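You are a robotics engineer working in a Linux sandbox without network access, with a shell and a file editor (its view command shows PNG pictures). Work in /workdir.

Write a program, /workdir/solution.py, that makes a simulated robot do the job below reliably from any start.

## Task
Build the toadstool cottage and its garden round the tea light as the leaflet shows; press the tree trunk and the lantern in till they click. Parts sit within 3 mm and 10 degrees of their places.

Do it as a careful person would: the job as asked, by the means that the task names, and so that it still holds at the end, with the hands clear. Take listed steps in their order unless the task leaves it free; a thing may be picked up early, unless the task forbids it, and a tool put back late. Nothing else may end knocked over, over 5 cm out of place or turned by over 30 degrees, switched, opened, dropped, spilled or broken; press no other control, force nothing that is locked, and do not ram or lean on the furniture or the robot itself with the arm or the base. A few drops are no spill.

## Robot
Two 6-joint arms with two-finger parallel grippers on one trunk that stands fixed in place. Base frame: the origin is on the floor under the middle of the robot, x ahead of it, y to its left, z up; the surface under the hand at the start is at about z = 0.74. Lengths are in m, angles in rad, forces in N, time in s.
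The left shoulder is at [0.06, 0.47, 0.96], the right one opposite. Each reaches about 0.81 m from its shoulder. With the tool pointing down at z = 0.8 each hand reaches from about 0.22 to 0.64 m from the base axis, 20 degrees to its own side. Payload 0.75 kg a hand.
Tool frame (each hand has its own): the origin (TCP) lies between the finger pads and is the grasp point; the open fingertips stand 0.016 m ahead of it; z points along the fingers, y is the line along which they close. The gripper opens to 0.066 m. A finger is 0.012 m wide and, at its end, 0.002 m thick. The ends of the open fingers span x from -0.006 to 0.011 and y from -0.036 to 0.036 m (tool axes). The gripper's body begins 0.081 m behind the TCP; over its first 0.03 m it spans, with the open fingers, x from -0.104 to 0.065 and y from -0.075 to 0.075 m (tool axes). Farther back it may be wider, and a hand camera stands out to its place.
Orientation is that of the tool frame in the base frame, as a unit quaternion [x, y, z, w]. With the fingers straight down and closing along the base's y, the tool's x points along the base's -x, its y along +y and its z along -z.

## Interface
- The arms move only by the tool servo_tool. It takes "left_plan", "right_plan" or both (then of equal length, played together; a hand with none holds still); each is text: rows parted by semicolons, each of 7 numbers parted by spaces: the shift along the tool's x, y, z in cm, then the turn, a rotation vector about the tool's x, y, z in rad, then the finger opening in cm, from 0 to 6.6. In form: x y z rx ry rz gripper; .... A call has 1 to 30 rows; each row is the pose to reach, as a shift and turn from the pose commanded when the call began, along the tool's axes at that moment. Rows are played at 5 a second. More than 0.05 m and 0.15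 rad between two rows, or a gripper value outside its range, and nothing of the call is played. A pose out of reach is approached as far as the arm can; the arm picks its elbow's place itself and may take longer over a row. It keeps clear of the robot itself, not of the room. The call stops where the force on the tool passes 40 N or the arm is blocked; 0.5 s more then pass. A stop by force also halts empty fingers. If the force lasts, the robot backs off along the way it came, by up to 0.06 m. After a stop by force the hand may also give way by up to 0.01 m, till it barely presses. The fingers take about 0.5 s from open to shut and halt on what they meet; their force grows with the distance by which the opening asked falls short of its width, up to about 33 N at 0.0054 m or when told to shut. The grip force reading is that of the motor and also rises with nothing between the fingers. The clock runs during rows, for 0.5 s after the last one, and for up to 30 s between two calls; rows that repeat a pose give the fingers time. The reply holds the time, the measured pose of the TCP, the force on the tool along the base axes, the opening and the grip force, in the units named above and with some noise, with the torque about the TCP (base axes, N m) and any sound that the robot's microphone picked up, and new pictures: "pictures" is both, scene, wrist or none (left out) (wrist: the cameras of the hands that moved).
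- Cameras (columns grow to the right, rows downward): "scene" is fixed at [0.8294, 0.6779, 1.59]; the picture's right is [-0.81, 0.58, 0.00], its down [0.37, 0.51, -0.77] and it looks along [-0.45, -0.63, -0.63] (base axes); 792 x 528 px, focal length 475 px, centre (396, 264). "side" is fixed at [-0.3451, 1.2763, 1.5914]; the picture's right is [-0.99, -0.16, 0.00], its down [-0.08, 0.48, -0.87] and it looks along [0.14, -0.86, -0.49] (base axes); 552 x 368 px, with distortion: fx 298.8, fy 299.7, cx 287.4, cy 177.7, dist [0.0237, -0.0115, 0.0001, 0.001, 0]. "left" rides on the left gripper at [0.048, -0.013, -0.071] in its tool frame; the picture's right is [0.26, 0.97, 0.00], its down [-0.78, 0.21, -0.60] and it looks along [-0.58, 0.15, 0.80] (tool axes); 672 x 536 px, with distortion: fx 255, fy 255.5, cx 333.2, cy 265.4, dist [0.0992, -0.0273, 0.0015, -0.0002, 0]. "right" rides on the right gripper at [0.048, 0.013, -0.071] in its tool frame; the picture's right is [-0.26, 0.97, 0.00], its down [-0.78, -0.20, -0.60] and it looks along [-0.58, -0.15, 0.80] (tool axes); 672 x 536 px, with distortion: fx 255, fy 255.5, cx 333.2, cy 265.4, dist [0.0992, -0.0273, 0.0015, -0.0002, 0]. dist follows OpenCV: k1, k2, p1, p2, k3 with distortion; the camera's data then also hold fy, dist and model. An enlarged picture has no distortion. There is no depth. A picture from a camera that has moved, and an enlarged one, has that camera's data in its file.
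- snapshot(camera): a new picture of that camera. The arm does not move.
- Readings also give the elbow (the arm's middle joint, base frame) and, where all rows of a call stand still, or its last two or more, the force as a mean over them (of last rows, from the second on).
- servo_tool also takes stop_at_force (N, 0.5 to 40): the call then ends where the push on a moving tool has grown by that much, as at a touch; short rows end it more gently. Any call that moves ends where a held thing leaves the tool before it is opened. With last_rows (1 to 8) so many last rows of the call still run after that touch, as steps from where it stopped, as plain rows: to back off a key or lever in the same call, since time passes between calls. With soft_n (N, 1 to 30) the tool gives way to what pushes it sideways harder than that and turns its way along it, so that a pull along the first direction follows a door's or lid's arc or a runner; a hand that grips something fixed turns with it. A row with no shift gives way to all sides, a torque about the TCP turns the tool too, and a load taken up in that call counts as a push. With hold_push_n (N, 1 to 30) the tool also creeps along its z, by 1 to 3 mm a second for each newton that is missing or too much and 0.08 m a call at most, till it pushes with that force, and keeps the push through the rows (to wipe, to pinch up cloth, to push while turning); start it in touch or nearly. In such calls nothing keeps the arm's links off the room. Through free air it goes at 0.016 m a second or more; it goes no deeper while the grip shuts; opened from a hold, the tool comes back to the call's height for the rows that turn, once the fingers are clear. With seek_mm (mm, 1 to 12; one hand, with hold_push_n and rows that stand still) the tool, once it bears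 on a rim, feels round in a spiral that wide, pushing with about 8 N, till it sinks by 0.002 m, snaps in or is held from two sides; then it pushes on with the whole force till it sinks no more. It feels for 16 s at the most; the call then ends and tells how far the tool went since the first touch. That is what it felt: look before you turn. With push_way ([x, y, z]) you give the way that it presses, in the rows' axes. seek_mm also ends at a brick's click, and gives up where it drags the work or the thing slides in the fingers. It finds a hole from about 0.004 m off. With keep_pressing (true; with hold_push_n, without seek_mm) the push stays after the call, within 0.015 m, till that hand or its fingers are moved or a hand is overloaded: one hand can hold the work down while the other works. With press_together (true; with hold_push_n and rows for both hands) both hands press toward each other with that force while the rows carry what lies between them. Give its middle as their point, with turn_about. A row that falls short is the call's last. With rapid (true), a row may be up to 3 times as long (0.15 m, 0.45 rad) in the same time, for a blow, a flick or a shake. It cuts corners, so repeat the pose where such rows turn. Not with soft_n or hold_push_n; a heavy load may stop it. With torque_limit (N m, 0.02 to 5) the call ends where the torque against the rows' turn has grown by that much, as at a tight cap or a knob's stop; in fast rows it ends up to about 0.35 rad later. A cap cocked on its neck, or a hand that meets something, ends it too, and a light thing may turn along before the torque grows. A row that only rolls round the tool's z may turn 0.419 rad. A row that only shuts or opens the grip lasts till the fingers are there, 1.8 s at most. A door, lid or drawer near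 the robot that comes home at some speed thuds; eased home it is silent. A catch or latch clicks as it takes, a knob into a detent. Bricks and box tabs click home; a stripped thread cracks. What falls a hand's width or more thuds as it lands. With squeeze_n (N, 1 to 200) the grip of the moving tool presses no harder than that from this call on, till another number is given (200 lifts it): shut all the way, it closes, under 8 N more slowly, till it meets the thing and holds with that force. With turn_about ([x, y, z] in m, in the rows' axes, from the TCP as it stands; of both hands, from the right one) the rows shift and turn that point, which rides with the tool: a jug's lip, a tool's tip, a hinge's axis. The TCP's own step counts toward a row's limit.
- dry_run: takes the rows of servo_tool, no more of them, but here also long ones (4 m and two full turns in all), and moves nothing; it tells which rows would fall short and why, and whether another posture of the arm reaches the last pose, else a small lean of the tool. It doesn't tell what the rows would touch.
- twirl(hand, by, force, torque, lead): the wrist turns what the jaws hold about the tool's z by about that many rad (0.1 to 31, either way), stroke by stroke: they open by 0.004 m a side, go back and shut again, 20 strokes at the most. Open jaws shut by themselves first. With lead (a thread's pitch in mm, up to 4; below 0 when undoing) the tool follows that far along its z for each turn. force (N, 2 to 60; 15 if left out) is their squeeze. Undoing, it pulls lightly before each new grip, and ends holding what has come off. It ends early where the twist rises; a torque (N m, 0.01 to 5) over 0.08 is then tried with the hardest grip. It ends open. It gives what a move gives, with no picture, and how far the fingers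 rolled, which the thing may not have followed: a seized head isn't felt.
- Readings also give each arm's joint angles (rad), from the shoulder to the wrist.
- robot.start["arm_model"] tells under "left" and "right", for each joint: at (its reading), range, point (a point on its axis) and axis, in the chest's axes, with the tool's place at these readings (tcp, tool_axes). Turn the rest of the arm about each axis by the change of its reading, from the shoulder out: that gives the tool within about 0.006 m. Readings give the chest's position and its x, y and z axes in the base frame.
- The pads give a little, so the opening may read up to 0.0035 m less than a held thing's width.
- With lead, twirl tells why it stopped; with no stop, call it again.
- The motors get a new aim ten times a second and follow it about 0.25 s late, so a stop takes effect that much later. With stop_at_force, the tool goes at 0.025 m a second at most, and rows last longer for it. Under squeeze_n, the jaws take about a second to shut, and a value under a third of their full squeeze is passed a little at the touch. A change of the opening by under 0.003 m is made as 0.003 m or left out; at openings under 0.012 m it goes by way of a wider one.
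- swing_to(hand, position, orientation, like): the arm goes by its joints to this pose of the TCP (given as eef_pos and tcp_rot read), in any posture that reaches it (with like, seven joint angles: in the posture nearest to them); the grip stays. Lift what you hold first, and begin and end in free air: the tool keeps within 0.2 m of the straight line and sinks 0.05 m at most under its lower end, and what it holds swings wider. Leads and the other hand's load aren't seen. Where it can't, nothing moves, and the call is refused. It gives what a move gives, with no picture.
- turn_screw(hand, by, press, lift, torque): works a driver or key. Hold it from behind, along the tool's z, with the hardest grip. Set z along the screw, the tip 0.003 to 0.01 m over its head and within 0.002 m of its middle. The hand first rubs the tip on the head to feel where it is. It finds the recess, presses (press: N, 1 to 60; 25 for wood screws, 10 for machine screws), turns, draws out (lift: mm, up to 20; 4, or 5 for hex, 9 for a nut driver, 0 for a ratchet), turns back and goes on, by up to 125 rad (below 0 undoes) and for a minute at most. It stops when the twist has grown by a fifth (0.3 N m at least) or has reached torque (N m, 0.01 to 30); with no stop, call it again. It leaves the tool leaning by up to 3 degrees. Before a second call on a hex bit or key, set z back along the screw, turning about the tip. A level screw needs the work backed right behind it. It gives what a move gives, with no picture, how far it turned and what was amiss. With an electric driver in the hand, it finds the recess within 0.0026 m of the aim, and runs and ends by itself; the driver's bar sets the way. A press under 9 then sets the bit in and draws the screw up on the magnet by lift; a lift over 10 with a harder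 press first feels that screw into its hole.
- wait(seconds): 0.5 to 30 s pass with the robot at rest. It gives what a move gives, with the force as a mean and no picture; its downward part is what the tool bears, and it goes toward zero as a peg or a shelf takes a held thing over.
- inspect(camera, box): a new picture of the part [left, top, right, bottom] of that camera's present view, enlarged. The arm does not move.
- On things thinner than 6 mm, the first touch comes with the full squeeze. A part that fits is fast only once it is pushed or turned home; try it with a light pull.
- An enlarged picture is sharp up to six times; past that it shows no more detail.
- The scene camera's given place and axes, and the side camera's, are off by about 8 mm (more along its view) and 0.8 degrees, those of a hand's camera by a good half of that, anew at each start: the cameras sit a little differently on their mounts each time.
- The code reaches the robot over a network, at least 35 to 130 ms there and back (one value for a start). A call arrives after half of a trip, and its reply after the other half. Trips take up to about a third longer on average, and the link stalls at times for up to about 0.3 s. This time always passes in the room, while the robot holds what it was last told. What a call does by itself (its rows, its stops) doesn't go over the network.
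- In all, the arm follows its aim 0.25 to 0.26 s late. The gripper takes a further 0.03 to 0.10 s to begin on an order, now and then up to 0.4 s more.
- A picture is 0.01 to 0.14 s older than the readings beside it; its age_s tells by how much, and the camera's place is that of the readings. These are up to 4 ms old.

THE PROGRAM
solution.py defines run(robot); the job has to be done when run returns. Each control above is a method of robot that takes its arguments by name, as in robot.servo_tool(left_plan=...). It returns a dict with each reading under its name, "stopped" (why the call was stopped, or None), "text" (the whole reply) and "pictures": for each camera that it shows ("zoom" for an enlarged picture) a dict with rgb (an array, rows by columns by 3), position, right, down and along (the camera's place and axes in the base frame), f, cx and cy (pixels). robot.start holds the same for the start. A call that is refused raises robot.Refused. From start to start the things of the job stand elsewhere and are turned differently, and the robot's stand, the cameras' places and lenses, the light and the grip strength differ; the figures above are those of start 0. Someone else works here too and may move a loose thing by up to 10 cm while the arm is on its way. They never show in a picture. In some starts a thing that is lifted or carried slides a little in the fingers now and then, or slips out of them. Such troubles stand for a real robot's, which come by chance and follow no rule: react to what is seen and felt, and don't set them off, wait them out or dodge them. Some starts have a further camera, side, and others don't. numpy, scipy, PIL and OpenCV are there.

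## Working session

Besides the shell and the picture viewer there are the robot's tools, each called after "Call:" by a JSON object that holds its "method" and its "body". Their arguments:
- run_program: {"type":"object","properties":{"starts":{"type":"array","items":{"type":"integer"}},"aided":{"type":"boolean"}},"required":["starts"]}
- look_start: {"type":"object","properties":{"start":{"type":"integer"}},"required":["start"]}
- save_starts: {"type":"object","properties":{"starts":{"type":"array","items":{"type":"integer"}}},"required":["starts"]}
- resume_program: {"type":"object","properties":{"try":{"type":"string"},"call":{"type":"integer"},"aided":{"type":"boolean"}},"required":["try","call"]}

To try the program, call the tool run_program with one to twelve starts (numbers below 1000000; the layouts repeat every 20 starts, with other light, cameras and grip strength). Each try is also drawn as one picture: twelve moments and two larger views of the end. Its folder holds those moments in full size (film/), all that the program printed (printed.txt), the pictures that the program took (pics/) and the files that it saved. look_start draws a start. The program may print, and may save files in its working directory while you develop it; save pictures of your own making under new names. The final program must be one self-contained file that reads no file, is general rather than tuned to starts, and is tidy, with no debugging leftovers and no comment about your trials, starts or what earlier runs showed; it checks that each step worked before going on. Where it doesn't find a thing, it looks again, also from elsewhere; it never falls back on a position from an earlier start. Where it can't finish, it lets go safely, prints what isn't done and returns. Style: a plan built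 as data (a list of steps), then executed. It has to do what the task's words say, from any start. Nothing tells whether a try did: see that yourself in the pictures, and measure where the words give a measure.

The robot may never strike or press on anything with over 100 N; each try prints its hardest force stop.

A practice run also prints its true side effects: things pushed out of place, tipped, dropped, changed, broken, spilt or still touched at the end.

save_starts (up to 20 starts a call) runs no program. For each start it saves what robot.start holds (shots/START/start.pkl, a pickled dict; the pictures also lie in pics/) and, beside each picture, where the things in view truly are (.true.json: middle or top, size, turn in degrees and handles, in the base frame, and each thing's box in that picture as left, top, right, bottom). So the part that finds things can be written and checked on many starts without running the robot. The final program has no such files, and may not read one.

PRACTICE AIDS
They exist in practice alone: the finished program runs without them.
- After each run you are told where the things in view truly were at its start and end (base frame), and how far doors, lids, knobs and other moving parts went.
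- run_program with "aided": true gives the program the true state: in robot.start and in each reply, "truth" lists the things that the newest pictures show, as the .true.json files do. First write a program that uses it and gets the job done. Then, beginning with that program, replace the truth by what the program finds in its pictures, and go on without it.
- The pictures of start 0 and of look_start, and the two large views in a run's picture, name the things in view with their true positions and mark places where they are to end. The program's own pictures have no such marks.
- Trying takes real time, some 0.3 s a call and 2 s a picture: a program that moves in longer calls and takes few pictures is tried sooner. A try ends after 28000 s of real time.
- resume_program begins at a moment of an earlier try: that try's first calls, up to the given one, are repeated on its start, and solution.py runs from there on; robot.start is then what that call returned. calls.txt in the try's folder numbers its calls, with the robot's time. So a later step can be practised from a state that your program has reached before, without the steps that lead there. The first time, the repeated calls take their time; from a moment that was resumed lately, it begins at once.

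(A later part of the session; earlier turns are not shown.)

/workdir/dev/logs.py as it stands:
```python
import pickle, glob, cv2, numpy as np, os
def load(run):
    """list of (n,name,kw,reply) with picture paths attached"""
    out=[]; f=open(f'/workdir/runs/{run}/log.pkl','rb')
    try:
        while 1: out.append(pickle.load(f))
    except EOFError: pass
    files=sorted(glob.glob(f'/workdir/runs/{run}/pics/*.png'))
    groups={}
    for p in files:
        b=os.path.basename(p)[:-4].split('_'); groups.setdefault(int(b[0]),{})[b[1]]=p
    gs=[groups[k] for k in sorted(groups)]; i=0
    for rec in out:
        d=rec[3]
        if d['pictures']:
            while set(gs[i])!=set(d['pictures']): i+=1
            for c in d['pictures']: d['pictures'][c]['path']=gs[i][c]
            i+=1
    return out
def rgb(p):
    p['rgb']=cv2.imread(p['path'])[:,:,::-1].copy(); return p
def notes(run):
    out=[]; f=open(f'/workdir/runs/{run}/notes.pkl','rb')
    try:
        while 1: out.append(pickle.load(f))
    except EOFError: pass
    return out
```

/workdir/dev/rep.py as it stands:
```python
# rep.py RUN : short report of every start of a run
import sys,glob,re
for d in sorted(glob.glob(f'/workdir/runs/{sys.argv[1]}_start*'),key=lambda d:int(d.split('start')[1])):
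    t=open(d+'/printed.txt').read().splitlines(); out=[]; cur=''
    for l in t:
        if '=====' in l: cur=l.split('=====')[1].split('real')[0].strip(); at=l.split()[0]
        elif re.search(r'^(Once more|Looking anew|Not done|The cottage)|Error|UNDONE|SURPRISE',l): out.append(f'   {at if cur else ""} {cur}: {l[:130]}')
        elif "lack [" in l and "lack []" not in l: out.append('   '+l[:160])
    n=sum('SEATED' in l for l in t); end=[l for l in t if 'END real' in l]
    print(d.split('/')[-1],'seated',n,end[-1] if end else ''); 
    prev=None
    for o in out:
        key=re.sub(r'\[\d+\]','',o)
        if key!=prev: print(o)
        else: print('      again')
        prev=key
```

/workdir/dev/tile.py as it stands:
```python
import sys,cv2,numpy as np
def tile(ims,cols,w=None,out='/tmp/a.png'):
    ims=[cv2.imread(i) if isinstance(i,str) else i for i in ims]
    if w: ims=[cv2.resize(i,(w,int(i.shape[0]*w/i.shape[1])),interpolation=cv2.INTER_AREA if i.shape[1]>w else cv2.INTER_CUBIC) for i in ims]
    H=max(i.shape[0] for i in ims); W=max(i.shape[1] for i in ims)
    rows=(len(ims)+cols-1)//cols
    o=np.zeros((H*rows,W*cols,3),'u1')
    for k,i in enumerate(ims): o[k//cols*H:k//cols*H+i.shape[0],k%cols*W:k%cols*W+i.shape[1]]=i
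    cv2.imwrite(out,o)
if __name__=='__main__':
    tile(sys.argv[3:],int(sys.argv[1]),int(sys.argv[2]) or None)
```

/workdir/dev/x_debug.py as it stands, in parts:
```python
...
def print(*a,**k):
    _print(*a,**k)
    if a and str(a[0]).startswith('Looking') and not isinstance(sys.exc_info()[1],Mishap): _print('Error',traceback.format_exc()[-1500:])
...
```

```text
truly, at the end (base frame, m): electric tea light middle [0.537, 0.073, 0.785], turned 25.0 degrees; cottage wall middle [0.537, 0.073, 0.794], turned -90.0 degrees; brown door panel middle [0.513, 0.072, 0.794], turned -90.0 degrees; blue window panel middle [0.538, 0.097, 0.801], turned 0.0 degrees; red toadstool roof middle [0.537, 0.072, 0.837], turned 0.0 degrees; white roof spot middle [0.51, 0.072, 0.838], turned -141.0 degrees; white roof spot middle [0.563, 0.073, 0.837], turned 163.0 degrees; white roof spot middle [0.536, 0.099, 0.837], turned -40.0 degrees; large tree tier middle [0.547, -0.004, 0.797], turned -170.0 degrees; medium tree tier middle [0.547, -0.004, 0.813], turned 31.0 degrees; small tree tier middle [0.547, -0.005, 0.833], turned -50.0 degrees; white fence middle [0.492, 0.111, 0.777], turned -117.0 degrees; white fence middle [0.484, 0.032, 0.777], turned -90.0 degrees; tree trunk middle [0.547, -0.004, 0.795], turned -40.0 degrees; garden lantern middle [0.501, -0.013, 0.787], turned -70.0 degrees; pink mailer right inner wall middle [0.445, 0.726, 0.741], turned to 0.0 degrees (shut 90.0, open 0.0)
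truly, parts that move: pink mailer right inner wall turns from 90 (shut) to 0 (open) degrees: 0 at the start, 0 to 0 on the way, 0 at the end
 [ 0.02 -0.11 -0.06] moved [-0.19  0.43  0.12] lag [ -1.1   21.22   0.62 -11.67   3.44   1.7 ]
[840]   TEXT ['heard: snap'] {'heard': 'snap'}
[840]   press [-0.    0.01 -7.75] F [-1.2  -0.86  6.36] M [0.07 0.03 0.03] moved [-0.23 -0.42 -1.11] lag [ -0.33  25.11   4.49 -17.02   2.15   2.21]
[843]   slide right [-0.13  0.02 25.  ] short [0.46 1.78 6.18] F [ 0.66  0.61 -2.54]
[846]   m284 lantern s=0.89 n=449 d( -0.0   0.1   0.1)mm (  0.1   0.1   0.0)deg doubt 0.13
[846]     height 0.1 aside 0.08 turn 0.1
[846] SEATED lantern d( -0.0   0.1   0.1)mm (  0.0   0.1   0.0)deg
[872] CONFIRM ['lantern 0.72/195 1.0', 'fence 0.68/142 0.8', 'fence 0.52/97 1.3', 'small tier 0.70/153 0.7', 'medium tier 0.00/0 0.0', 'large tier 0.00/0 0.0', 'spot 0.45/66 1.7', 'spot 0.68/78 2.2', 'spot 0.74/89 1.6', 'spot 0.70/98 1.9', 'window 0.02/12 0.1', 'window 0.00/0 0.0', 'door 0.51/43 1.0', 'tea light 0.00/0 0.0']
[872] SURVEY new: [] lack [] moved []
The cottage and its garden are built.
[872] END real 2928
                                                                                                                                                                                                                                                                                                                                                                                                                                                                                                                                                                                                                                                                                                                                                                                                                                                                                                                                                                                                                                                                                                                                                                                                                                                                                                           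                                                                                                                                                                                                                                                 .

start 38: the program ran to its end; ended at 1966 s after 743 calls; force stops 0; side effects: none; picture: runs/025_start38/film.png
truly, at the start (base frame, m): electric tea light middle [0.376, -0.286, 0.764], turned 75.0 degrees; cottage wall middle [0.332, 0.152, 0.774], turned -85.0 degrees; brown door panel middle [0.454, 0.162, 0.767], turned 176.0 degrees; blue window panel middle [0.632, 0.158, 0.759], turned 177.0 degrees; blue window panel middle [0.361, 0.024, 0.759], turned -117.0 degrees; red toadstool roof middle [0.473, -0.192, 0.774], turned -138.0 degrees; white roof spot middle [0.614, 0.251, 0.761], turned 119.0 degrees; white roof spot middle [0.313, 0.039, 0.75], turned 9.0 degrees; white roof spot middle [0.393, 0.143, 0.759], turned 178.0 degrees; white roof spot middle [0.42, 0.322, 0.759], turned -36.0 degrees; large tree tier middle [0.431, 0.237, 0.757], turned 26.0 degrees; medium tree tier middle [0.308, -0.117, 0.754], turned -91.0 degrees; small tree tier middle [0.5, 0.255, 0.761], turned -90.0 degrees; white fence middle [0.595, -0.165, 0.771], turned -90.0 degrees; white fence middle [0.595, -0.24, 0.771], turned -90.0 degrees; tree trunk middle [0.595, -0.3, 0.788], turned -90.0 degrees
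truly, at the end (base frame, m): cottage wall middle [0.537, 0.024, 0.794], turned -90.0 degrees; brown door panel middle [0.513, 0.023, 0.794], turned -90.0 degrees; blue window panel middle [0.538, 0.048, 0.801], turned -180.0 degrees; blue window panel middle [0.538, -0.001, 0.801], turned 0.0 degrees; red toadstool roof middle [0.538, 0.024, 0.837], turned -180.0 degrees; white roof spot middle [0.538, 0.051, 0.837], turned -167.0 degrees; white roof spot middle [0.565, 0.024, 0.837], turned -16.0 degrees; white roof spot middle [0.511, 0.024, 0.837], turned 18.0 degrees; large tree tier middle [0.466, -0.156, 0.757], turned -50.0 degrees; medium tree tier middle [0.308, -0.117, 0.754], turned -91.0 degrees; small tree tier middle [0.5, 0.255, 0.761], turned -90.0 degrees; white fence middle [0.595, -0.165, 0.771], turned -90.0 degrees; white fence middle [0.595, -0.24, 0.771], turned -90.0 degrees; tree trunk middle [0.545, -0.054, 0.795], turned -84.0 degrees; garden lantern middle [0.576, -0.341, 0.752], turned -124.0 degrees; pink mailer right inner wall middle [0.445, 0.676, 0.741], turned to 0.0 degrees (shut 90.0, open 0.0)
truly, parts that move: pink mailer right inner wall turns from 90 (shut) to 0 (open) degrees: 0 at the start, 0 to 0 on the way, 0 at the end
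k [] moved []
[693] ===== 11 large tier real 2369 clock 1754.2
Looking anew, as there is no way to take the large tier to its place.
[718] CONFIRM ['trunk 0.77/164 0.5', 'spot 0.54/70 1.2', 'spot 0.68/83 1.1', 'spot 0.78/88 1.0', 'spot 0.70/79 1.1', 'window 0.00/0 0.0', 'window 0.00/0 0.0', 'door 0.75/62 1.0', 'tea light 0.00/0 0.0']
[718] SURVEY new: [] lack [] moved [('block', 1.8)]
[718] ===== 11 large tier real 2480 clock 1861.6
Looking anew, as there is no way to take the large tier to its place.
[743] CONFIRM ['trunk 0.80/162 0.2', 'spot 0.55/70 1.0', 'spot 0.73/71 0.9', 'spot 0.81/73 0.7', 'spot 0.64/78 0.6', 'window 0.00/0 0.0', 'window 0.00/0 0.0', 'door 0.69/22 1.0', 'tea light 0.00/0 0.0']
[743] SURVEY new: [] lack [] moved [('block', 1.9)]
[743] ===== 11 large tier real 2592 clock 1965.4
Looking anew, as there is no way to take the large tier to its place.
  File "solution.py", line 2322, in work
    self.survey()
    
 RuntimeError('too many rounds')
[743] END real 2624
                                                                                                                                                                                                                                                                                                                                                                                                                                                                                                                                                                                                                                                                                                                                                                                                                                                                                                                                                                                                                                                                                                                                                                                                                                                                                                                                                                                                                                                          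                                                                                                  .

start 39: the program ran to its end; ended at 3149 s after 1361 calls; force stops 0; side effects: none; picture: runs/025_start39/film.png
truly, at the start (base frame, m): electric tea light middle [0.619, 0.16, 0.764], turned -78.0 degrees; cottage wall middle [0.631, 0.04, 0.774], turned -93.0 degrees; brown door panel middle [0.566, 0.242, 0.767], turned -93.0 degrees; blue window panel middle [0.656, 0.284, 0.747], turned 39.0 degrees; blue window panel middle [0.301, 0.011, 0.75], turned -94.0 degrees; red toadstool roof middle [0.45, -0.181, 0.774], turned -38.0 degrees; white roof spot middle [0.475, 0.404, 0.75], turned -103.0 degrees; white roof spot middle [0.324, 0.215, 0.759], turned -28.0 degrees; white roof spot middle [0.5, 0.267, 0.759], turned -11.0 degrees; white roof spot middle [0.309, 0.158, 0.75], turned -47.0 degrees; large tree tier middle [0.42, 0.281, 0.757], turned 127.0 degrees; medium tree tier middle [0.514, -0.289, 0.756], turned -179.0 degrees; small tree tier middle [0.5, 0.305, 0.761], turned -90.0 degrees; white fence middle [0.595, -0.115, 0.771], turned -90.0 degrees; white fence middle [0.595, -0.19, 0.771], turned -90.0 degrees; tree trunk middle [0.595, -0.25, 0.788], turned -90.0 degrees
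truly, at the end (base frame, m): cottage wall middle [0.538, 0.074, 0.794], turned -89.0 degrees; brown door panel middle [0.514, 0.073, 0.794], turned -90.0 degrees; blue window panel middle [0.539, 0.049, 0.801], turned 0.0 degrees; blue window panel middle [0.538, 0.098, 0.801], turned 1.0 degrees; red toadstool roof middle [0.537, 0.074, 0.837], turned 91.0 degrees; white roof spot middle [0.51, 0.074, 0.837], turned -102.0 degrees; white roof spot middle [0.564, 0.074, 0.837], turned 50.0 degrees; white roof spot middle [0.537, 0.101, 0.837], turned -72.0 degrees; white roof spot middle [0.538, 0.047, 0.837], turned 73.0 degrees; large tree tier middle [0.546, -0.004, 0.797], turned -90.0 degrees; medium tree tier middle [0.546, -0.004, 0.813], turned 150.0 degrees; small tree tier middle [0.546, -0.005, 0.833], turned 150.0 degrees; white fence middle [0.491, 0.111, 0.777], turned -118.0 degrees; white fence middle [0.484, 0.032, 0.777], turned -90.0 degrees; tree trunk middle [0.545, -0.004, 0.795], turned -100.0 degrees; garden lantern middle [0.499, -0.012, 0.787], turned -90.0 degrees
0 0.9', 'fence 0.62/91 1.3', 'small tier 0.80/165 0.9', 'medium tier 0.00/0 0.0', 'large tier 0.00/0 0.0', 'spot 0.67/68 1.4', 'spot 0.76/82 1.7', 'spot 0.73/83 1.8', 'window 0.00/0 0.0', 'window 0.00/0 0.0', 'door 0.53/41 0.2', 'tea light 0.00/0 0.0']
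[1335] SURVEY new: [] lack ['spot'] moved [('rack', 2.0), ('small tier', 1.5)]
[1335] ===== 16 spot real 4048 clock 3051.2
Looking anew, as the spot has not been found.
[1361] CONFIRM ['lantern 0.78/229 0.5', 'fence 0.67/135 0.8', 'fence 0.55/125 0.3', 'small tier 0.80/199 1.0', 'medium tier 0.00/0 0.0', 'large tier 0.00/0 0.0', 'spot 0.67/89 0.5', 'spot 0.72/126 0.7', 'spot 0.68/113 0.7', 'window 0.00/0 0.0', 'window 0.00/0 0.0', 'door 0.42/18 0.6', 'tea light 0.00/0 0.0']
[1361] SURVEY new: [] lack ['spot'] moved [('rack', 2.0)]
[1361] ===== 16 spot real 4132 clock 3148.7
Looking anew, as the spot has not been found.
  File "solution.py", line 2322, in work
    self.survey()
    
 RuntimeError('too many rounds')
[1361] END real 4132
                                                                                                                                                                                                                                                                                                                                                                                                                                                                                                                                                                                                                                                                                                                                                                                                                                                                                                                                                                                                                                                                                                                                                                                                                                                                                                                                                                                                                                                                                                                                                            .
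```

```bash
cd /workdir; dev/py dev/rep.py 025 | cut -c1-200
```

```text
025_start25 seated 17 [999] END real 2906
   [658] 13 small tier: Once more, as the small tier has shifted in the fingers.
      again
   [658] 13 small tier: Looking anew, as the small tier can't be put there as it is held.
   [923] 16 lantern: The cottage and its garden are built.
025_start26 seated 9 [598] END real 2196
   [418] 9 spot: Looking anew, as there is no way to take the spot to its place.
      again
      again
      again
      again
      again
      again
      again
   [598] 9 spot:  RuntimeError('too many rounds')
025_start27 seated 16 [971] END real 3105
   [736] 16 lantern: Looking anew, as the left arm was stopped: stopped in row 9 (left hand): the arm was blocked (hand on the other arm); the commande
   [736] 16 lantern: Looking anew, as the left arm was stopped: stopped in row 7 (left hand): the arm was blocked (hand on the other arm); the commande
   [771] 16 lantern: Looking anew, as the right arm was stopped: stopped in row 4 (right hand): the held thing left the tool; the commanded pose is now
   [771] 16 lantern: Looking anew, as the base has not been found again.
      again
      again
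      again
      again
      again
   [771] 16 lantern:  RuntimeError('too many rounds')
025_start29 seated 17 [1009] END real 3013
   [286] 6 spot: [289] SURPRISE the spot lies otherwise than it seemed
   [434] 9 spot: Looking anew, as the spot can't be put there as it is held.
   [628] 12 medium tier: Once more, as the medium tier has shifted in the fingers.
   [833] 15 fence: Looking anew, as the fence can't be put there as it is held.
   [937] 16 lantern: The cottage and its garden are built.
025_start30 seated 17 [950] END real 2845
   [651] 13 small tier: Looking anew, as the small tier can't be put there as it is held.
   [799] 15 fence: [825] SURPRISE the fence lies otherwise than it seemed
      again
   [865] 16 lantern: The cottage and its garden are built.
025_start32 seated 17 [1194] END real 4031
   [264] 5 roof: Looking anew, as the roof is not where it was expected.
   [823] 16 lantern: Looking anew, as the left arm was stopped: stopped in row 5 (left hand): the held thing left the tool; the commanded pose is now t
   [897] 16 lantern: Looking anew, as the right arm was stopped: stopped in row 3 (right hand): the held thing left the tool; the commanded pose is now
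      again
   [1014] 16 lantern: Looking anew, as the right arm was stopped: stopped in row 5 (right hand): the held thing left the tool; the commanded pose is now
   [1068] 16 lantern: Looking anew, as the right arm was stopped: stopped in row 4 (right hand): the held thing left the tool; the commanded pose is now
   [1123] 16 lantern: The cottage and its garden are built.
025_start34 seated 17 [923] END real 2704
   [123] 2 door: Once more, as the door has shifted in the fingers.
   [829] 16 lantern: The cottage and its garden are built.
025_start35 seated 17 [971] END real 3044
   [792] 16 lantern: Looking anew, as there is no way to take the lantern to its place.
      again
      again
   [871] 16 lantern: The cottage and its garden are built.
025_start36 seated 16 [1269] END real 3902
   [270] 5 roof: Looking anew, as the base is not where it was expected.
   [662] 13 small tier: Once more, as the small tier has shifted in the fingers.
   [856] 16 lantern: Looking anew, as the right arm was stopped: stopped in row 5 (right hand): the held thing left the tool; the commanded pose is now
   [937] 16 lantern: Looking anew, as the right arm was stopped: stopped in row 4 (right hand): the held thing left the tool; the commanded pose is now
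   [996] 16 lantern: Looking anew, as the right arm was stopped: stopped in row 5 (right hand): the held thing left the tool; the commanded pose is now
   [1070] 16 lantern: Looking anew, as the right arm was stopped: stopped in row 3 (right hand): the held thing left the tool; the commanded pose is now
   [1128] 16 lantern: Looking anew, as the right arm was stopped: stopped in row 4 (right hand): the held thing left the tool; the commanded pose is now
      again
      again
   [1243] 16 lantern:  RuntimeError('too many rounds')
025_start37 seated 17 [872] END real 2928
   [799] 16 lantern: The cottage and its garden are built.
025_start38 seated 11 [743] END real 2624
   [185] 4 window: Once more, as the window has shifted in the fingers.
   [483] 11 large tier: Looking anew, as the right arm was stopped: stopped in row 12 (right hand): the held thing left the tool; the commanded pose is no
   [552] 11 large tier: [572] SURPRISE the large tier lies otherwise than it seemed
   [552] 11 large tier: Looking anew, as there is no way to take the large tier to its place.
      again
      again
      again
      again
      again
      again
   [743] 11 large tier:  RuntimeError('too many rounds')
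025_start39 seated 17 [1361] END real 4132
   [412] 8 spot: Looking anew, as the spot is not where it was expected.
   [500] 9 spot: Once more, as the spot has shifted in the fingers.
      again
      again
   [500] 9 spot: Looking anew, as the spot has shifted in the fingers.
   [1054] 15 fence: Looking anew, as the fence can't be put there as it is held.
   [1099] 15 fence: [1101] SURPRISE the fence lies otherwise than it seemed
   [1285] SURVEY new: [] lack ['spot'] moved [('rack', 2.7)]
   [1285] 16 spot: Looking anew, as the spot has not been found.
   [1310] SURVEY new: [] lack ['spot'] moved [('rack', 2.7), ('small tier', 1.6)]
   [1310] 16 spot: Looking anew, as the spot has not been found.
   [1335] SURVEY new: [] lack ['spot'] moved [('rack', 2.0), ('small tier', 1.5)]
   [1335] 16 spot: Looking anew, as the spot has not been found.
   [1361] SURVEY new: [] lack ['spot'] moved [('rack', 2.0)]
   [1361] 16 spot: Looking anew, as the spot has not been found.
   [1361] 16 spot:  RuntimeError('too many rounds')
```

```bash
cd /workdir && for s in 25 27 29 30 32 34 35 36 37 39; do echo "== $s"; awk '/===== 16 lantern/,0' runs/025_start$s/printed.txt | grep -E "PICK|PLACE|fingers|held  |heard|Looking" | cut -c1-150 | sed 's/stopped in row.*hand)://' | head -16; done
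```

```text
== 25
[923] PICK lantern left [373.73 -30.04   6.77] tilt 36 w 17.0 open 28.0 q [-0.87  0.74  1.59 -0.99  0.41  1.15]
[938]   fingers left span 0.0 opening 15.1 grip 19.0
[938]   held  pad in thing [-0.21  1.28 54.07]
[940] PLACE lantern [504.7  -51.83   8.85] tilt 56 drop 0 open 27.6 q [-1.03  0.98  1.1   1.17  0.63  1.57]
[964]   TEXT ['heard: snap'] {'heard': 'snap'}
== 27
[736] PICK lantern right [ 390.93 -236.49    6.83] tilt 35 w 17.0 open 28.0 q [0.25 0.52 2.09 1.05 0.75 0.98]
Looking anew, as the left arm was stopped:  the arm was blocked (hand on the other arm); the commanded pose is now the me
Looking anew, as the left arm was stopped:  the arm was blocked (hand on the other arm); the commanded pose is now the me
[771] PICK lantern right [ 390.9  -236.61    6.88] tilt 35 w 17.0 open 28.0 q [0.25 0.52 2.09 1.04 0.75 0.99]
[784]   fingers right span 0.0 opening 15.1 grip 20.8
[784]   held  pad in thing [-0.85 -0.34 51.53]
[786] PLACE lantern [454.8  -12.56  10.3 ] tilt 52 drop 0 open 27.6 q [ 0.59  0.96  1.1   1.03  1.15 -1.85]
Looking anew, as the right arm was stopped:  the held thing left the tool; the commanded pose is now the measured one.
Looking anew, as the base has not been found again.
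Looking anew, as the base has not been found again.
Looking anew, as the base has not been found again.
Looking anew, as the base has not been found again.
Looking anew, as the base has not been found again.
Looking anew, as the base has not been found again.
== 29
[937] PICK lantern right [ 642.84 -344.      2.25] tilt 27 w 17.0 open 28.0 q [ 0.13  0.82  1.36  0.5   0.67 -2.75]
[949]   fingers right span 0.0 opening 15.4 grip 18.9
[949]   held  pad in thing [ 1.08  1.34 53.39]
[951] PLACE lantern [544.77 -61.81   8.81] tilt 68 drop 0 open 27.9 q [ 0.42  1.02  1.17  1.43  1.01 -2.09]
[977]   TEXT ['heard: snap'] {'heard': 'snap'}
== 30
[865] PICK lantern right [ 446.73 -213.34    6.86] tilt 42 w 17.0 open 28.0 q [ 0.98  0.73  1.7  -1.04  0.96  2.36]
[888]   fingers right span 0.0 opening 15.1 grip 16.9
[888]   held  pad in thing [-0.73 -0.03 52.4 ]
[890] PLACE lantern [494.63 -61.88   8.77] tilt 45 drop 0 open 27.6 q [0.54 0.88 1.2  0.83 0.97 1.45]
[917]   TEXT ['heard: snap'] {'heard': 'snap'}
== 32
[823] PICK lantern left [362.93  68.95   6.65] tilt 34 w 17.0 open 28.0 q [-0.68  0.61  1.89 -1.15  0.52 -1.24]
[836]   fingers left span 0.0 opening 15.2 grip 18.1
[836]   held  pad in thing [-0.11 -0.18 52.74]
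[838] PLACE lantern [494.27 -61.84   8.78] tilt 53 drop 0 open 27.7 q [-1.03  0.97  1.08  1.09  0.58 -1.5 ]
Looking anew, as the left arm was stopped:  the held thing left the tool; the commanded pose is now the measured one.
[897] PICK lantern right [493.51 -58.43  38.92] tilt 22 w 17.0 open 28.0 q [ 0.76  0.76  1.23 -0.    0.75 -0.02]
[908]   fingers right span 0.0 opening 15.2 grip 17.9
[908]   held  pad in thing [-1.77 -0.59 53.66]
[908] PLACE lantern [493.5  -58.36   9.73] tilt 22 drop 0 open 27.7 q [ 0.77  0.76  1.24 -0.05  0.74  0.11]
Looking anew, as the right arm was stopped:  the held thing left the tool; the commanded pose is now the measured one.
[954] PICK lantern right [493.4  -58.42  39.02] tilt 23 w 17.0 open 28.0 q [ 0.76  0.76  1.24 -0.01  0.74 -0.01]
[968]   fingers right span 0.0 opening 15.2 grip 18.2
[968]   held  pad in thing [-1.4   0.12 53.64]
[968] PLACE lantern [493.48 -58.04   9.9 ] tilt 22 drop 0 open 27.7 q [ 0.75  0.76  1.24  0.04  0.75 -0.14]
Looking anew, as the right arm was stopped:  the held thing left the tool; the commanded pose is now the measured one.
[1014] PICK lantern right [493.29 -58.17  39.11] tilt 23 w 17.0 open 28.0 q [ 0.76  0.76  1.25 -0.    0.74 -0.03]
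== 34
[829] PICK lantern right [ 285.81 -237.21    6.38] tilt 9 w 12.1 open 23.1 q [ 0.82  0.48  1.99 -0.1   0.88  0.18]
[839]   fingers right span 0.0 opening 11.0 grip 19.8
[839]   held  pad in thing [ 0.37  0.47 16.69]
[841] PLACE lantern [ 335.27 -213.72    5.33] tilt 10 drop 0 open 23.5 q [0.71 0.48 1.99 0.21 0.71 1.5 ]
[846] PICK lantern right [ 321.77 -188.69    7.22] tilt 41 w 17.0 open 28.0 q [ 1.19  0.8   1.57 -0.65  1.36 -0.64]
[861]   fingers right span 0.0 opening 15.0 grip 20.2
[861]   held  pad in thing [-1.39  0.22 52.36]
[863] PLACE lantern [ 455.01 -112.25    8.78] tilt 45 drop 0 open 27.5 q [ 0.48  0.86  1.23  0.76  1.3  -2.02]
[890]   TEXT ['heard: snap'] {'heard': 'snap'}
== 35
Looking anew, as there is no way to take the lantern to its place.
Looking anew, as there is no way to take the lantern to its place.
Looking anew, as there is no way to take the lantern to its place.
[871] PICK lantern right [ 611.16 -181.4     6.06] tilt 41 w 17.0 open 23.5 q [ 0.32  1.19  0.7   0.76  1.04 -1.33]
[882]   fingers right span 0.0 opening 15.0 grip 19.7
[882]   held  pad in thing [ 0.08 -1.46 52.64]
[884] PLACE lantern [ 365.27 -174.72    5.33] tilt 41 drop 0 open 27.5 q [ 0.57  0.71  1.73  0.94  0.94 -2.28]
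[889] PICK lantern right [ 351.65 -148.65    7.17] tilt 41 w 17.0 open 28.0 q [ 1.14  0.95  1.23 -0.57  1.44 -0.78]
[902]   fingers right span 0.0 opening 15.0 grip 19.5
[902]   held  pad in thing [-0.59 -0.29 53.29]
[904] PLACE lantern [484.49 -71.88   9.32] tilt 45 drop 0 open 27.5 q [ 0.52  0.84  1.25  0.94  0.93 -1.81]
[937]   TEXT ['heard: snap'] {'heard': 'snap'}
== 36
[856] PICK lantern right [ 390.08 -291.72    2.96] tilt 48 w 17.0 open 28.0 q [ 0.05  0.76  1.76  0.8   1.22 -2.47]
[874]   fingers right span 0.0 opening 15.1 grip 17.5
[874]   held  pad in thing [ 0.21 -0.19 52.19]
[876] PLACE lantern [494.62 -12.04   8.73] tilt 53 drop 0 open 27.6 q [0.58 0.92 1.2  1.15 0.86 1.43]
Looking anew, as the right arm was stopped:  the held thing left the tool; the commanded pose is now the measured one.
[937] PICK lantern right [494.86 -11.98  38.99] tilt 30 w 17.0 open 28.0 q [ 0.79  0.82  1.16  0.08  0.66 -0.13]
[950]   fingers right span 0.0 opening 15.3 grip 17.7
[950]   held  pad in thing [-0.26 -0.48 54.39]
[950] PLACE lantern [494.81 -12.2    9.71] tilt 31 drop 0 open 27.8 q [ 0.79  0.81  1.18  0.06  0.63 -0.09]
Looking anew, as the right arm was stopped:  the held thing left the tool; the commanded pose is now the measured one.
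[996] PICK lantern right [506.22  -9.33  41.5 ] tilt 25 w 17.0 open 28.0 q [ 0.87  0.99  0.81 -0.3   1.   -2.38]
[1008]   fingers right span 0.0 opening 15.1 grip 17.0
[1008]   held  pad in thing [-0.77 -0.17 54.28]
[1010] PLACE lantern [495.02 -11.82   9.74] tilt 51 drop 0 open 27.6 q [0.59 0.91 1.2  1.11 0.83 1.46]
Looking anew, as the right arm was stopped:  the held thing left the tool; the commanded pose is now the measured one.
[1070] PICK lantern right [494.85 -11.86  38.96] tilt 30 w 17.0 open 28.0 q [ 0.8   0.82  1.17  0.04  0.65 -0.06]
== 37
[799] PICK lantern right [ 442.96 -244.18    6.78] tilt 42 w 17.0 open 28.0 q [ 0.16  0.79  1.55  0.78  1.15 -2.39]
[813]   fingers right span 0.0 opening 15.1 grip 17.5
[813]   held  pad in thing [-0.27  0.52 54.47]
[815] PLACE lantern [485.17 -12.97   8.75] tilt 44 drop 0 open 27.6 q [0.6  0.9  1.13 0.89 0.85 1.66]
[840]   TEXT ['heard: snap'] {'heard': 'snap'}
== 39
[1214] PICK lantern right [ 332.94 -207.74    6.48] tilt 35 w 17.0 open 28.0 q [ 1.01  0.79  1.5  -0.34  1.35 -0.55]
[1226]   fingers right span 0.0 opening 15.1 grip 19.5
[1226]   held  pad in thing [-0.68 -0.96 53.55]
[1228] PLACE lantern [504.04  -2.37   8.72] tilt 52 drop 0 open 27.6 q [ 0.59  0.94  1.14  1.04  0.89 -1.81]
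[1252]   TEXT ['heard: snap'] {'heard': 'snap'}
Looking anew, as the spot has not been found.
Looking anew, as the spot has not been found.
Looking anew, as the spot has not been found.
Looking anew, as the spot has not been found.
```

```bash
cd /workdir && awk '/===== 16 lantern/,/base has not/' runs/025_start27/printed.txt | cut -c1-210 | grep -v CONFIRM | head -70
```

```text
[736] ===== 16 lantern real 2425 clock 1518.0
[736] PICK lantern right [ 390.93 -236.49    6.83] tilt 35 w 17.0 open 28.0 q [0.25 0.52 2.09 1.05 0.75 0.98]
[737]   TEXT ['stopped in row 9 (left hand): the arm was blocked (hand on the other arm); the commanded pose is now the measured one'] {}
Looking anew, as the left arm was stopped: stopped in row 9 (left hand): the arm was blocked (hand on the other arm); the commanded pose is now the measured one.
[740]   TEXT ['stopped in row 7 (left hand): the arm was blocked (hand on the other arm); the commanded pose is now the measured one'] {}
Looking anew, as the left arm was stopped: stopped in row 7 (left hand): the arm was blocked (hand on the other arm); the commanded pose is now the measured one.
[771] SURVEY new: [] lack [] moved [('base', 1.7), ('rack', 2.4), ('tea light', 1.9), ('wall', 1.9), ('window', 2.0), ('window', 2.0), ('roof', 2.2), ('spot', 2.1), ('spot', 2.5), ('spot', 2.3), ('spot', 2.7), 
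[771] ===== 16 lantern real 2519 clock 1619.8
[771] PICK lantern right [ 390.9  -236.61    6.88] tilt 35 w 17.0 open 28.0 q [0.25 0.52 2.09 1.04 0.75 0.99]
[773]   m250 lantern s=0.78 n=608 d(  0.1   0.1  -0.1)mm (  0.0  -0.0   0.0)deg doubt 0.64
[777]   m251 lantern s=0.79 n=860 d( -0.1   0.1   0.1)mm ( -0.1  -0.0  -0.1)deg doubt 0.52
[780]   settle right d( -7.7 -17.4 -17.4)mm ( -3.4   2.0  -0.6)deg x3 left [ 0.17  0.3  -0.62]
[782]   slide right [  0.04   0.32 -20.  ] short [ 0.24 -1.57 -0.09] F [-2.89 -0.96  2.16]
[783]   m252 lantern s=0.79 n=342 d( -0.0   0.1  -0.3)mm (  0.2  -0.0  -0.1)deg doubt 0.29
[784]   fingers right span 0.0 opening 15.1 grip 20.8
[784]   held  pad in thing [-0.85 -0.34 51.53]
[785]   slide right [ 0.  0. 35.] short [2.29 3.67 3.49] F [ 3.43  1.02 -3.03]
[786]   m253 lantern s=0.90 n=337 d( -0.5  -0.4  -0.3)mm (  0.1  -0.0  -0.0)deg doubt 0.55
[786] PLACE lantern [454.8  -12.56  10.3 ] tilt 52 drop 0 open 27.6 q [ 0.59  0.96  1.1   1.03  1.15 -1.85]
[792]   m254 base s=0.88 n=56 d(  0.0   0.7  -1.1)mm (  0.2   0.1  -0.4)deg doubt 0.47
[792]   m255 lantern s=0.85 n=407 d(  0.0  -0.4   0.3)mm (  0.4   0.1   0.0)deg doubt 0.19
[792]     height 54.2 aside 19.44 turn 4.5
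[794]   settle right d( -6.7 -18.1 -38.6)mm ( -3.9   2.3  -0.1)deg x2 left [ 0.13  0.22 -1.07]
[798]   m256 base s=0.89 n=139 d( -0.3  -0.2  -0.4)mm (  0.4   0.8   0.0)deg doubt 0.19
[798]   m257 lantern s=0.84 n=502 d(  0.2  -0.1   0.1)mm (  0.0   0.0   0.0)deg doubt 0.15
[798]     height 17.3 aside 0.07 turn 0.7
[799]   slide right [  0.08   0.02 -10.64] short [-0.02  0.04 -0.3 ] F [-4.91 -3.72  1.6 ]
[802]   m259 lantern s=0.82 n=506 d(  0.1   0.1  -0.1)mm (  0.2  -0.1   0.0)deg doubt 0.17
[802]     height 7.0 aside 0.23 turn 0.8
[803]   slide right [ 0.04  0.01 -8.47] short [-0.47 -0.97 -3.02] F [-5.55 -4.26  3.42]
[806]   m260 base s=0.79 n=104 d(  0.1  -0.7  -0.0)mm (  0.2   0.4   0.4)deg doubt 0.27
[806]   m261 lantern s=0.81 n=516 d( -0.2  -0.7   0.0)mm ( -0.8   0.1  -0.0)deg doubt 0.16
[806]     height 1.6 aside 0.97 turn 1.4
[808]   press [-0.01  0.02 -3.87] F [-2.74 -2.45  5.29] M [ 0.   -0.07 -0.05] moved [-0.06 -0.1  -0.  ] lag [-10.52  43.17  49.62 -42.39  -9.78   5.44]
[809]   press [-0.02  0.04 -7.75] F [1.66 0.96 7.29] M [0.09 0.01 0.01] moved [-0.76  0.01 -0.62] lag [ -9.55  46.29  54.07 -53.17  -9.57   6.31]
[810]   press [ -0.03   0.06 -11.62] F [-2.39 -2.06  8.83] M [ 0.14 -0.05 -0.06] moved [-0.93 -1.08 -3.19] lag [-11.77  49.35  53.16 -54.41 -12.15   5.94]
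[811]   press [ -0.04   0.08 -15.5 ] F [ 1.27  0.64 11.42] M [0.09 0.05 0.  ] moved [-1.04 -1.59 -3.71] lag [-10.59  56.52  57.77 -63.12 -11.76   7.4 ]
[812]   TEXT ['stopped in row 4 (right hand): the held thing left the tool; the commanded pose is now the measured one'] {}
[814]   slide right [-0.57  0.19 24.99] short [-3.98 -1.81 -7.7 ] F [ 6.53  4.55 -2.92]
Looking anew, as the right arm was stopped: stopped in row 4 (right hand): the held thing left the tool; the commanded pose is now the measured one.
Looking anew, as the base has not been found again.
```

```bash
cd /workdir && cat > /tmp/t.py <<'E'
from lib import *
for run,side,a,b in (('025_start27','right',803,815),('025_start36','right',925,934),('025_start36','right',950,968),('025_start29','right',968,980)):
    L=logs.load(run); print(run)
    for rec in L[a:b]:
        r=rec[3]
        if rec[1]=='servo_tool' and side+'_plan' in rec[2]: print(rec[0],{k:v for k,v in rec[2].items() if 'plan' not in k},'open',r[side+'_opening'],'grip',r[side+'_gripper_force'],'F',r[side+'_ft_force'],r[side+'_eef_pos'])
E
dev/py /tmp/t.py; ls runs/025_start36/film; sed -n '/^\[93[7-9]\]/,/Looking/p' runs/025_start36/printed.txt | grep -E " m[0-9]+ " | cut -c1-100 | head
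```

```text
025_start27
803 {'pictures': 'wrist'} open 0.0151 grip 19.7 F [-6.2, -4.5, 4.2] [0.4524, -0.0206, 0.8237]
807 {'squeeze_n': 200} open 0.0151 grip 20.0 F [-5.5, -3.3, 3.5] [0.4528, -0.0203, 0.8236]
808 {} open 0.0151 grip 20.0 F [-2.9, -2.6, 5.3] [0.4527, -0.0204, 0.8236]
809 {} open 0.0151 grip 19.4 F [2.4, 1.4, 6.8] [0.452, -0.0204, 0.823]
810 {} open 0.0151 grip 19.9 F [-2.5, -2.3, 8.9] [0.4511, -0.0214, 0.8199]
811 {} open 0.0151 grip 20.0 F [1.6, 0.6, 10.9] [0.4501, -0.0229, 0.8163]
812 {} open 0.0 grip 24.4 F [-1.6, -1.2, 1.2] [0.4429, -0.0306, 0.7908]
813 {} open 0.0278 grip 0.1 F [-0.6, 0.0, 0.4] [0.4419, -0.0309, 0.7902]
814 {'pictures': 'wrist'} open 0.0281 grip 0.0 F [6.0, 4.6, -3.7] [0.4449, -0.0296, 0.8224]
025_start36
925 {'pictures': 'wrist'} open 0.0659 grip 0.0 F [0.1, 0.4, 1.1] [0.3036, -0.221, 0.9075]
926 {'pictures': 'wrist'} open 0.0659 grip 0.0 F [-2.8, -3.1, -0.2] [0.4559, -0.2492, 0.9032]
927 {'pictures': 'wrist'} open 0.0659 grip 0.0 F [-6.1, -2.6, -0.1] [0.5725, -0.2868, 0.9017]
928 {'pictures': 'wrist'} open 0.0659 grip 0.0 F [4.2, 1.0, -0.7] [0.3686, -0.368, 0.9026]
929 {'pictures': 'wrist'} open 0.0659 grip 0.1 F [-1.7, -3.6, -0.6] [0.3158, -0.0926, 0.9028]
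930 {'pictures': 'wrist'} open 0.0659 grip 0.1 F [-4.0, -3.6, 0.5] [0.491, -0.0333, 0.8979]
931 {'pictures': 'wrist'} open 0.0659 grip 0.2 F [-5.8, -3.4, 0.0] [0.5455, -0.2173, 0.9007]
932 {'pictures': 'wrist'} open 0.0659 grip 0.0 F [6.1, 1.8, -0.6] [0.5512, -0.3476, 0.89]
933 {'pictures': 'wrist'} open 0.0659 grip 0.0 F [-6.7, -3.1, -1.1] [0.5104, -0.1392, 0.901]
025_start36
950 {'squeeze_n': 20} open 0.0153 grip 17.7 F [1.0, 0.7, 3.8] [0.4971, -0.0145, 0.8244]
952 {'pictures': 'wrist'} open 0.0153 grip 17.2 F [0.9, -0.2, 4.4] [0.4971, -0.0145, 0.8243]
955 {'pictures': 'wrist'} open 0.0153 grip 17.9 F [-2.2, -3.7, 4.6] [0.4972, -0.0144, 0.8243]
959 {'squeeze_n': 200} open 0.0153 grip 17.5 F [-2.8, -2.6, 4.6] [0.4974, -0.0142, 0.8243]
960 {} open 0.0153 grip 16.3 F [-3.6, -3.8, 4.5] [0.4973, -0.0142, 0.8243]
961 {} open 0.0153 grip 17.3 F [0.9, 0.3, 8.1] [0.4976, -0.0143, 0.8241]
962 {} open 0.0153 grip 17.7 F [1.3, 1.0, 10.1] [0.4971, -0.0151, 0.8232]
963 {} open 0.0151 grip 16.7 F [0.7, 0.5, 8.3] [0.4952, -0.0169, 0.8155]
964 {} open 0.0 grip 19.3 F [0.3, 0.3, 1.8] [0.4861, -0.0263, 0.7894]
965 {} open 0.0279 grip 0.1 F [-0.2, -1.0, -0.9] [0.4858, -0.0267, 0.7887]
966 {'pictures': 'wrist'} open 0.0279 grip 0.2 F [2.2, 1.4, -2.4] [0.4894, -0.0233, 0.8251]
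025_start29
970 {'pictures': 'wrist'} open 0.015 grip 18.4 F [-4.1, -1.7, 2.8] [0.5436, -0.0708, 0.8129]
974 {'squeeze_n': 200} open 0.015 grip 18.9 F [-4.6, -1.5, 3.5] [0.5439, -0.0706, 0.8128]
975 {} open 0.015 grip 18.7 F [-1.0, -0.9, 4.7] [0.5438, -0.0705, 0.8127]
976 {} open 0.015 grip 19.5 F [-0.9, 0.3, 6.7] [0.5433, -0.0704, 0.8125]
977 {} open 0.015 grip 18.8 F [3.8, 2.1, 8.3] [0.5429, -0.0704, 0.8116]
978 {} open 0.015 grip 18.8 F [-3.5, -0.6, 3.1] [0.5434, -0.0702, 0.8116]
979 {} open 0.0282 grip 0.1 F [0.6, -0.1, 0.6] [0.5438, -0.0704, 0.8107]
00_0s.png
01_49s.png
02_131s.png
03_275s.png
04_436s.png
05_678s.png
06_940s.png
07_1158s.png
08_1427s.png
09_1958s.png
10_2409s.png
11_2845s.png
[939]   m283 lantern s=0.83 n=494 d( -0.1   0.1  -0.1)mm (  0.1  -0.0  -0.0)deg doubt 0.17
[943]   m284 lantern s=0.85 n=741 d(  0.0  -0.1   0.1)mm ( -0.0  -0.0   0.0)deg doubt 0.11
[949]   m285 lantern s=0.89 n=297 d(  0.3   0.2  -0.6)mm ( -0.3   0.2   0.0)deg doubt 0.23
[954]   m286 base s=0.77 n=190 d(  0.4   0.7  -0.6)mm (  0.1   0.5   0.2)deg doubt 0.16
[954]   m287 lantern s=0.87 n=484 d( -0.2  -0.7   1.1)mm ( -0.6   0.3   0.0)deg doubt 0.15
[958]   m289 lantern s=0.85 n=480 d(  0.1   0.1  -0.2)mm ( -0.1   0.1  -0.0)deg doubt 0.15
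```

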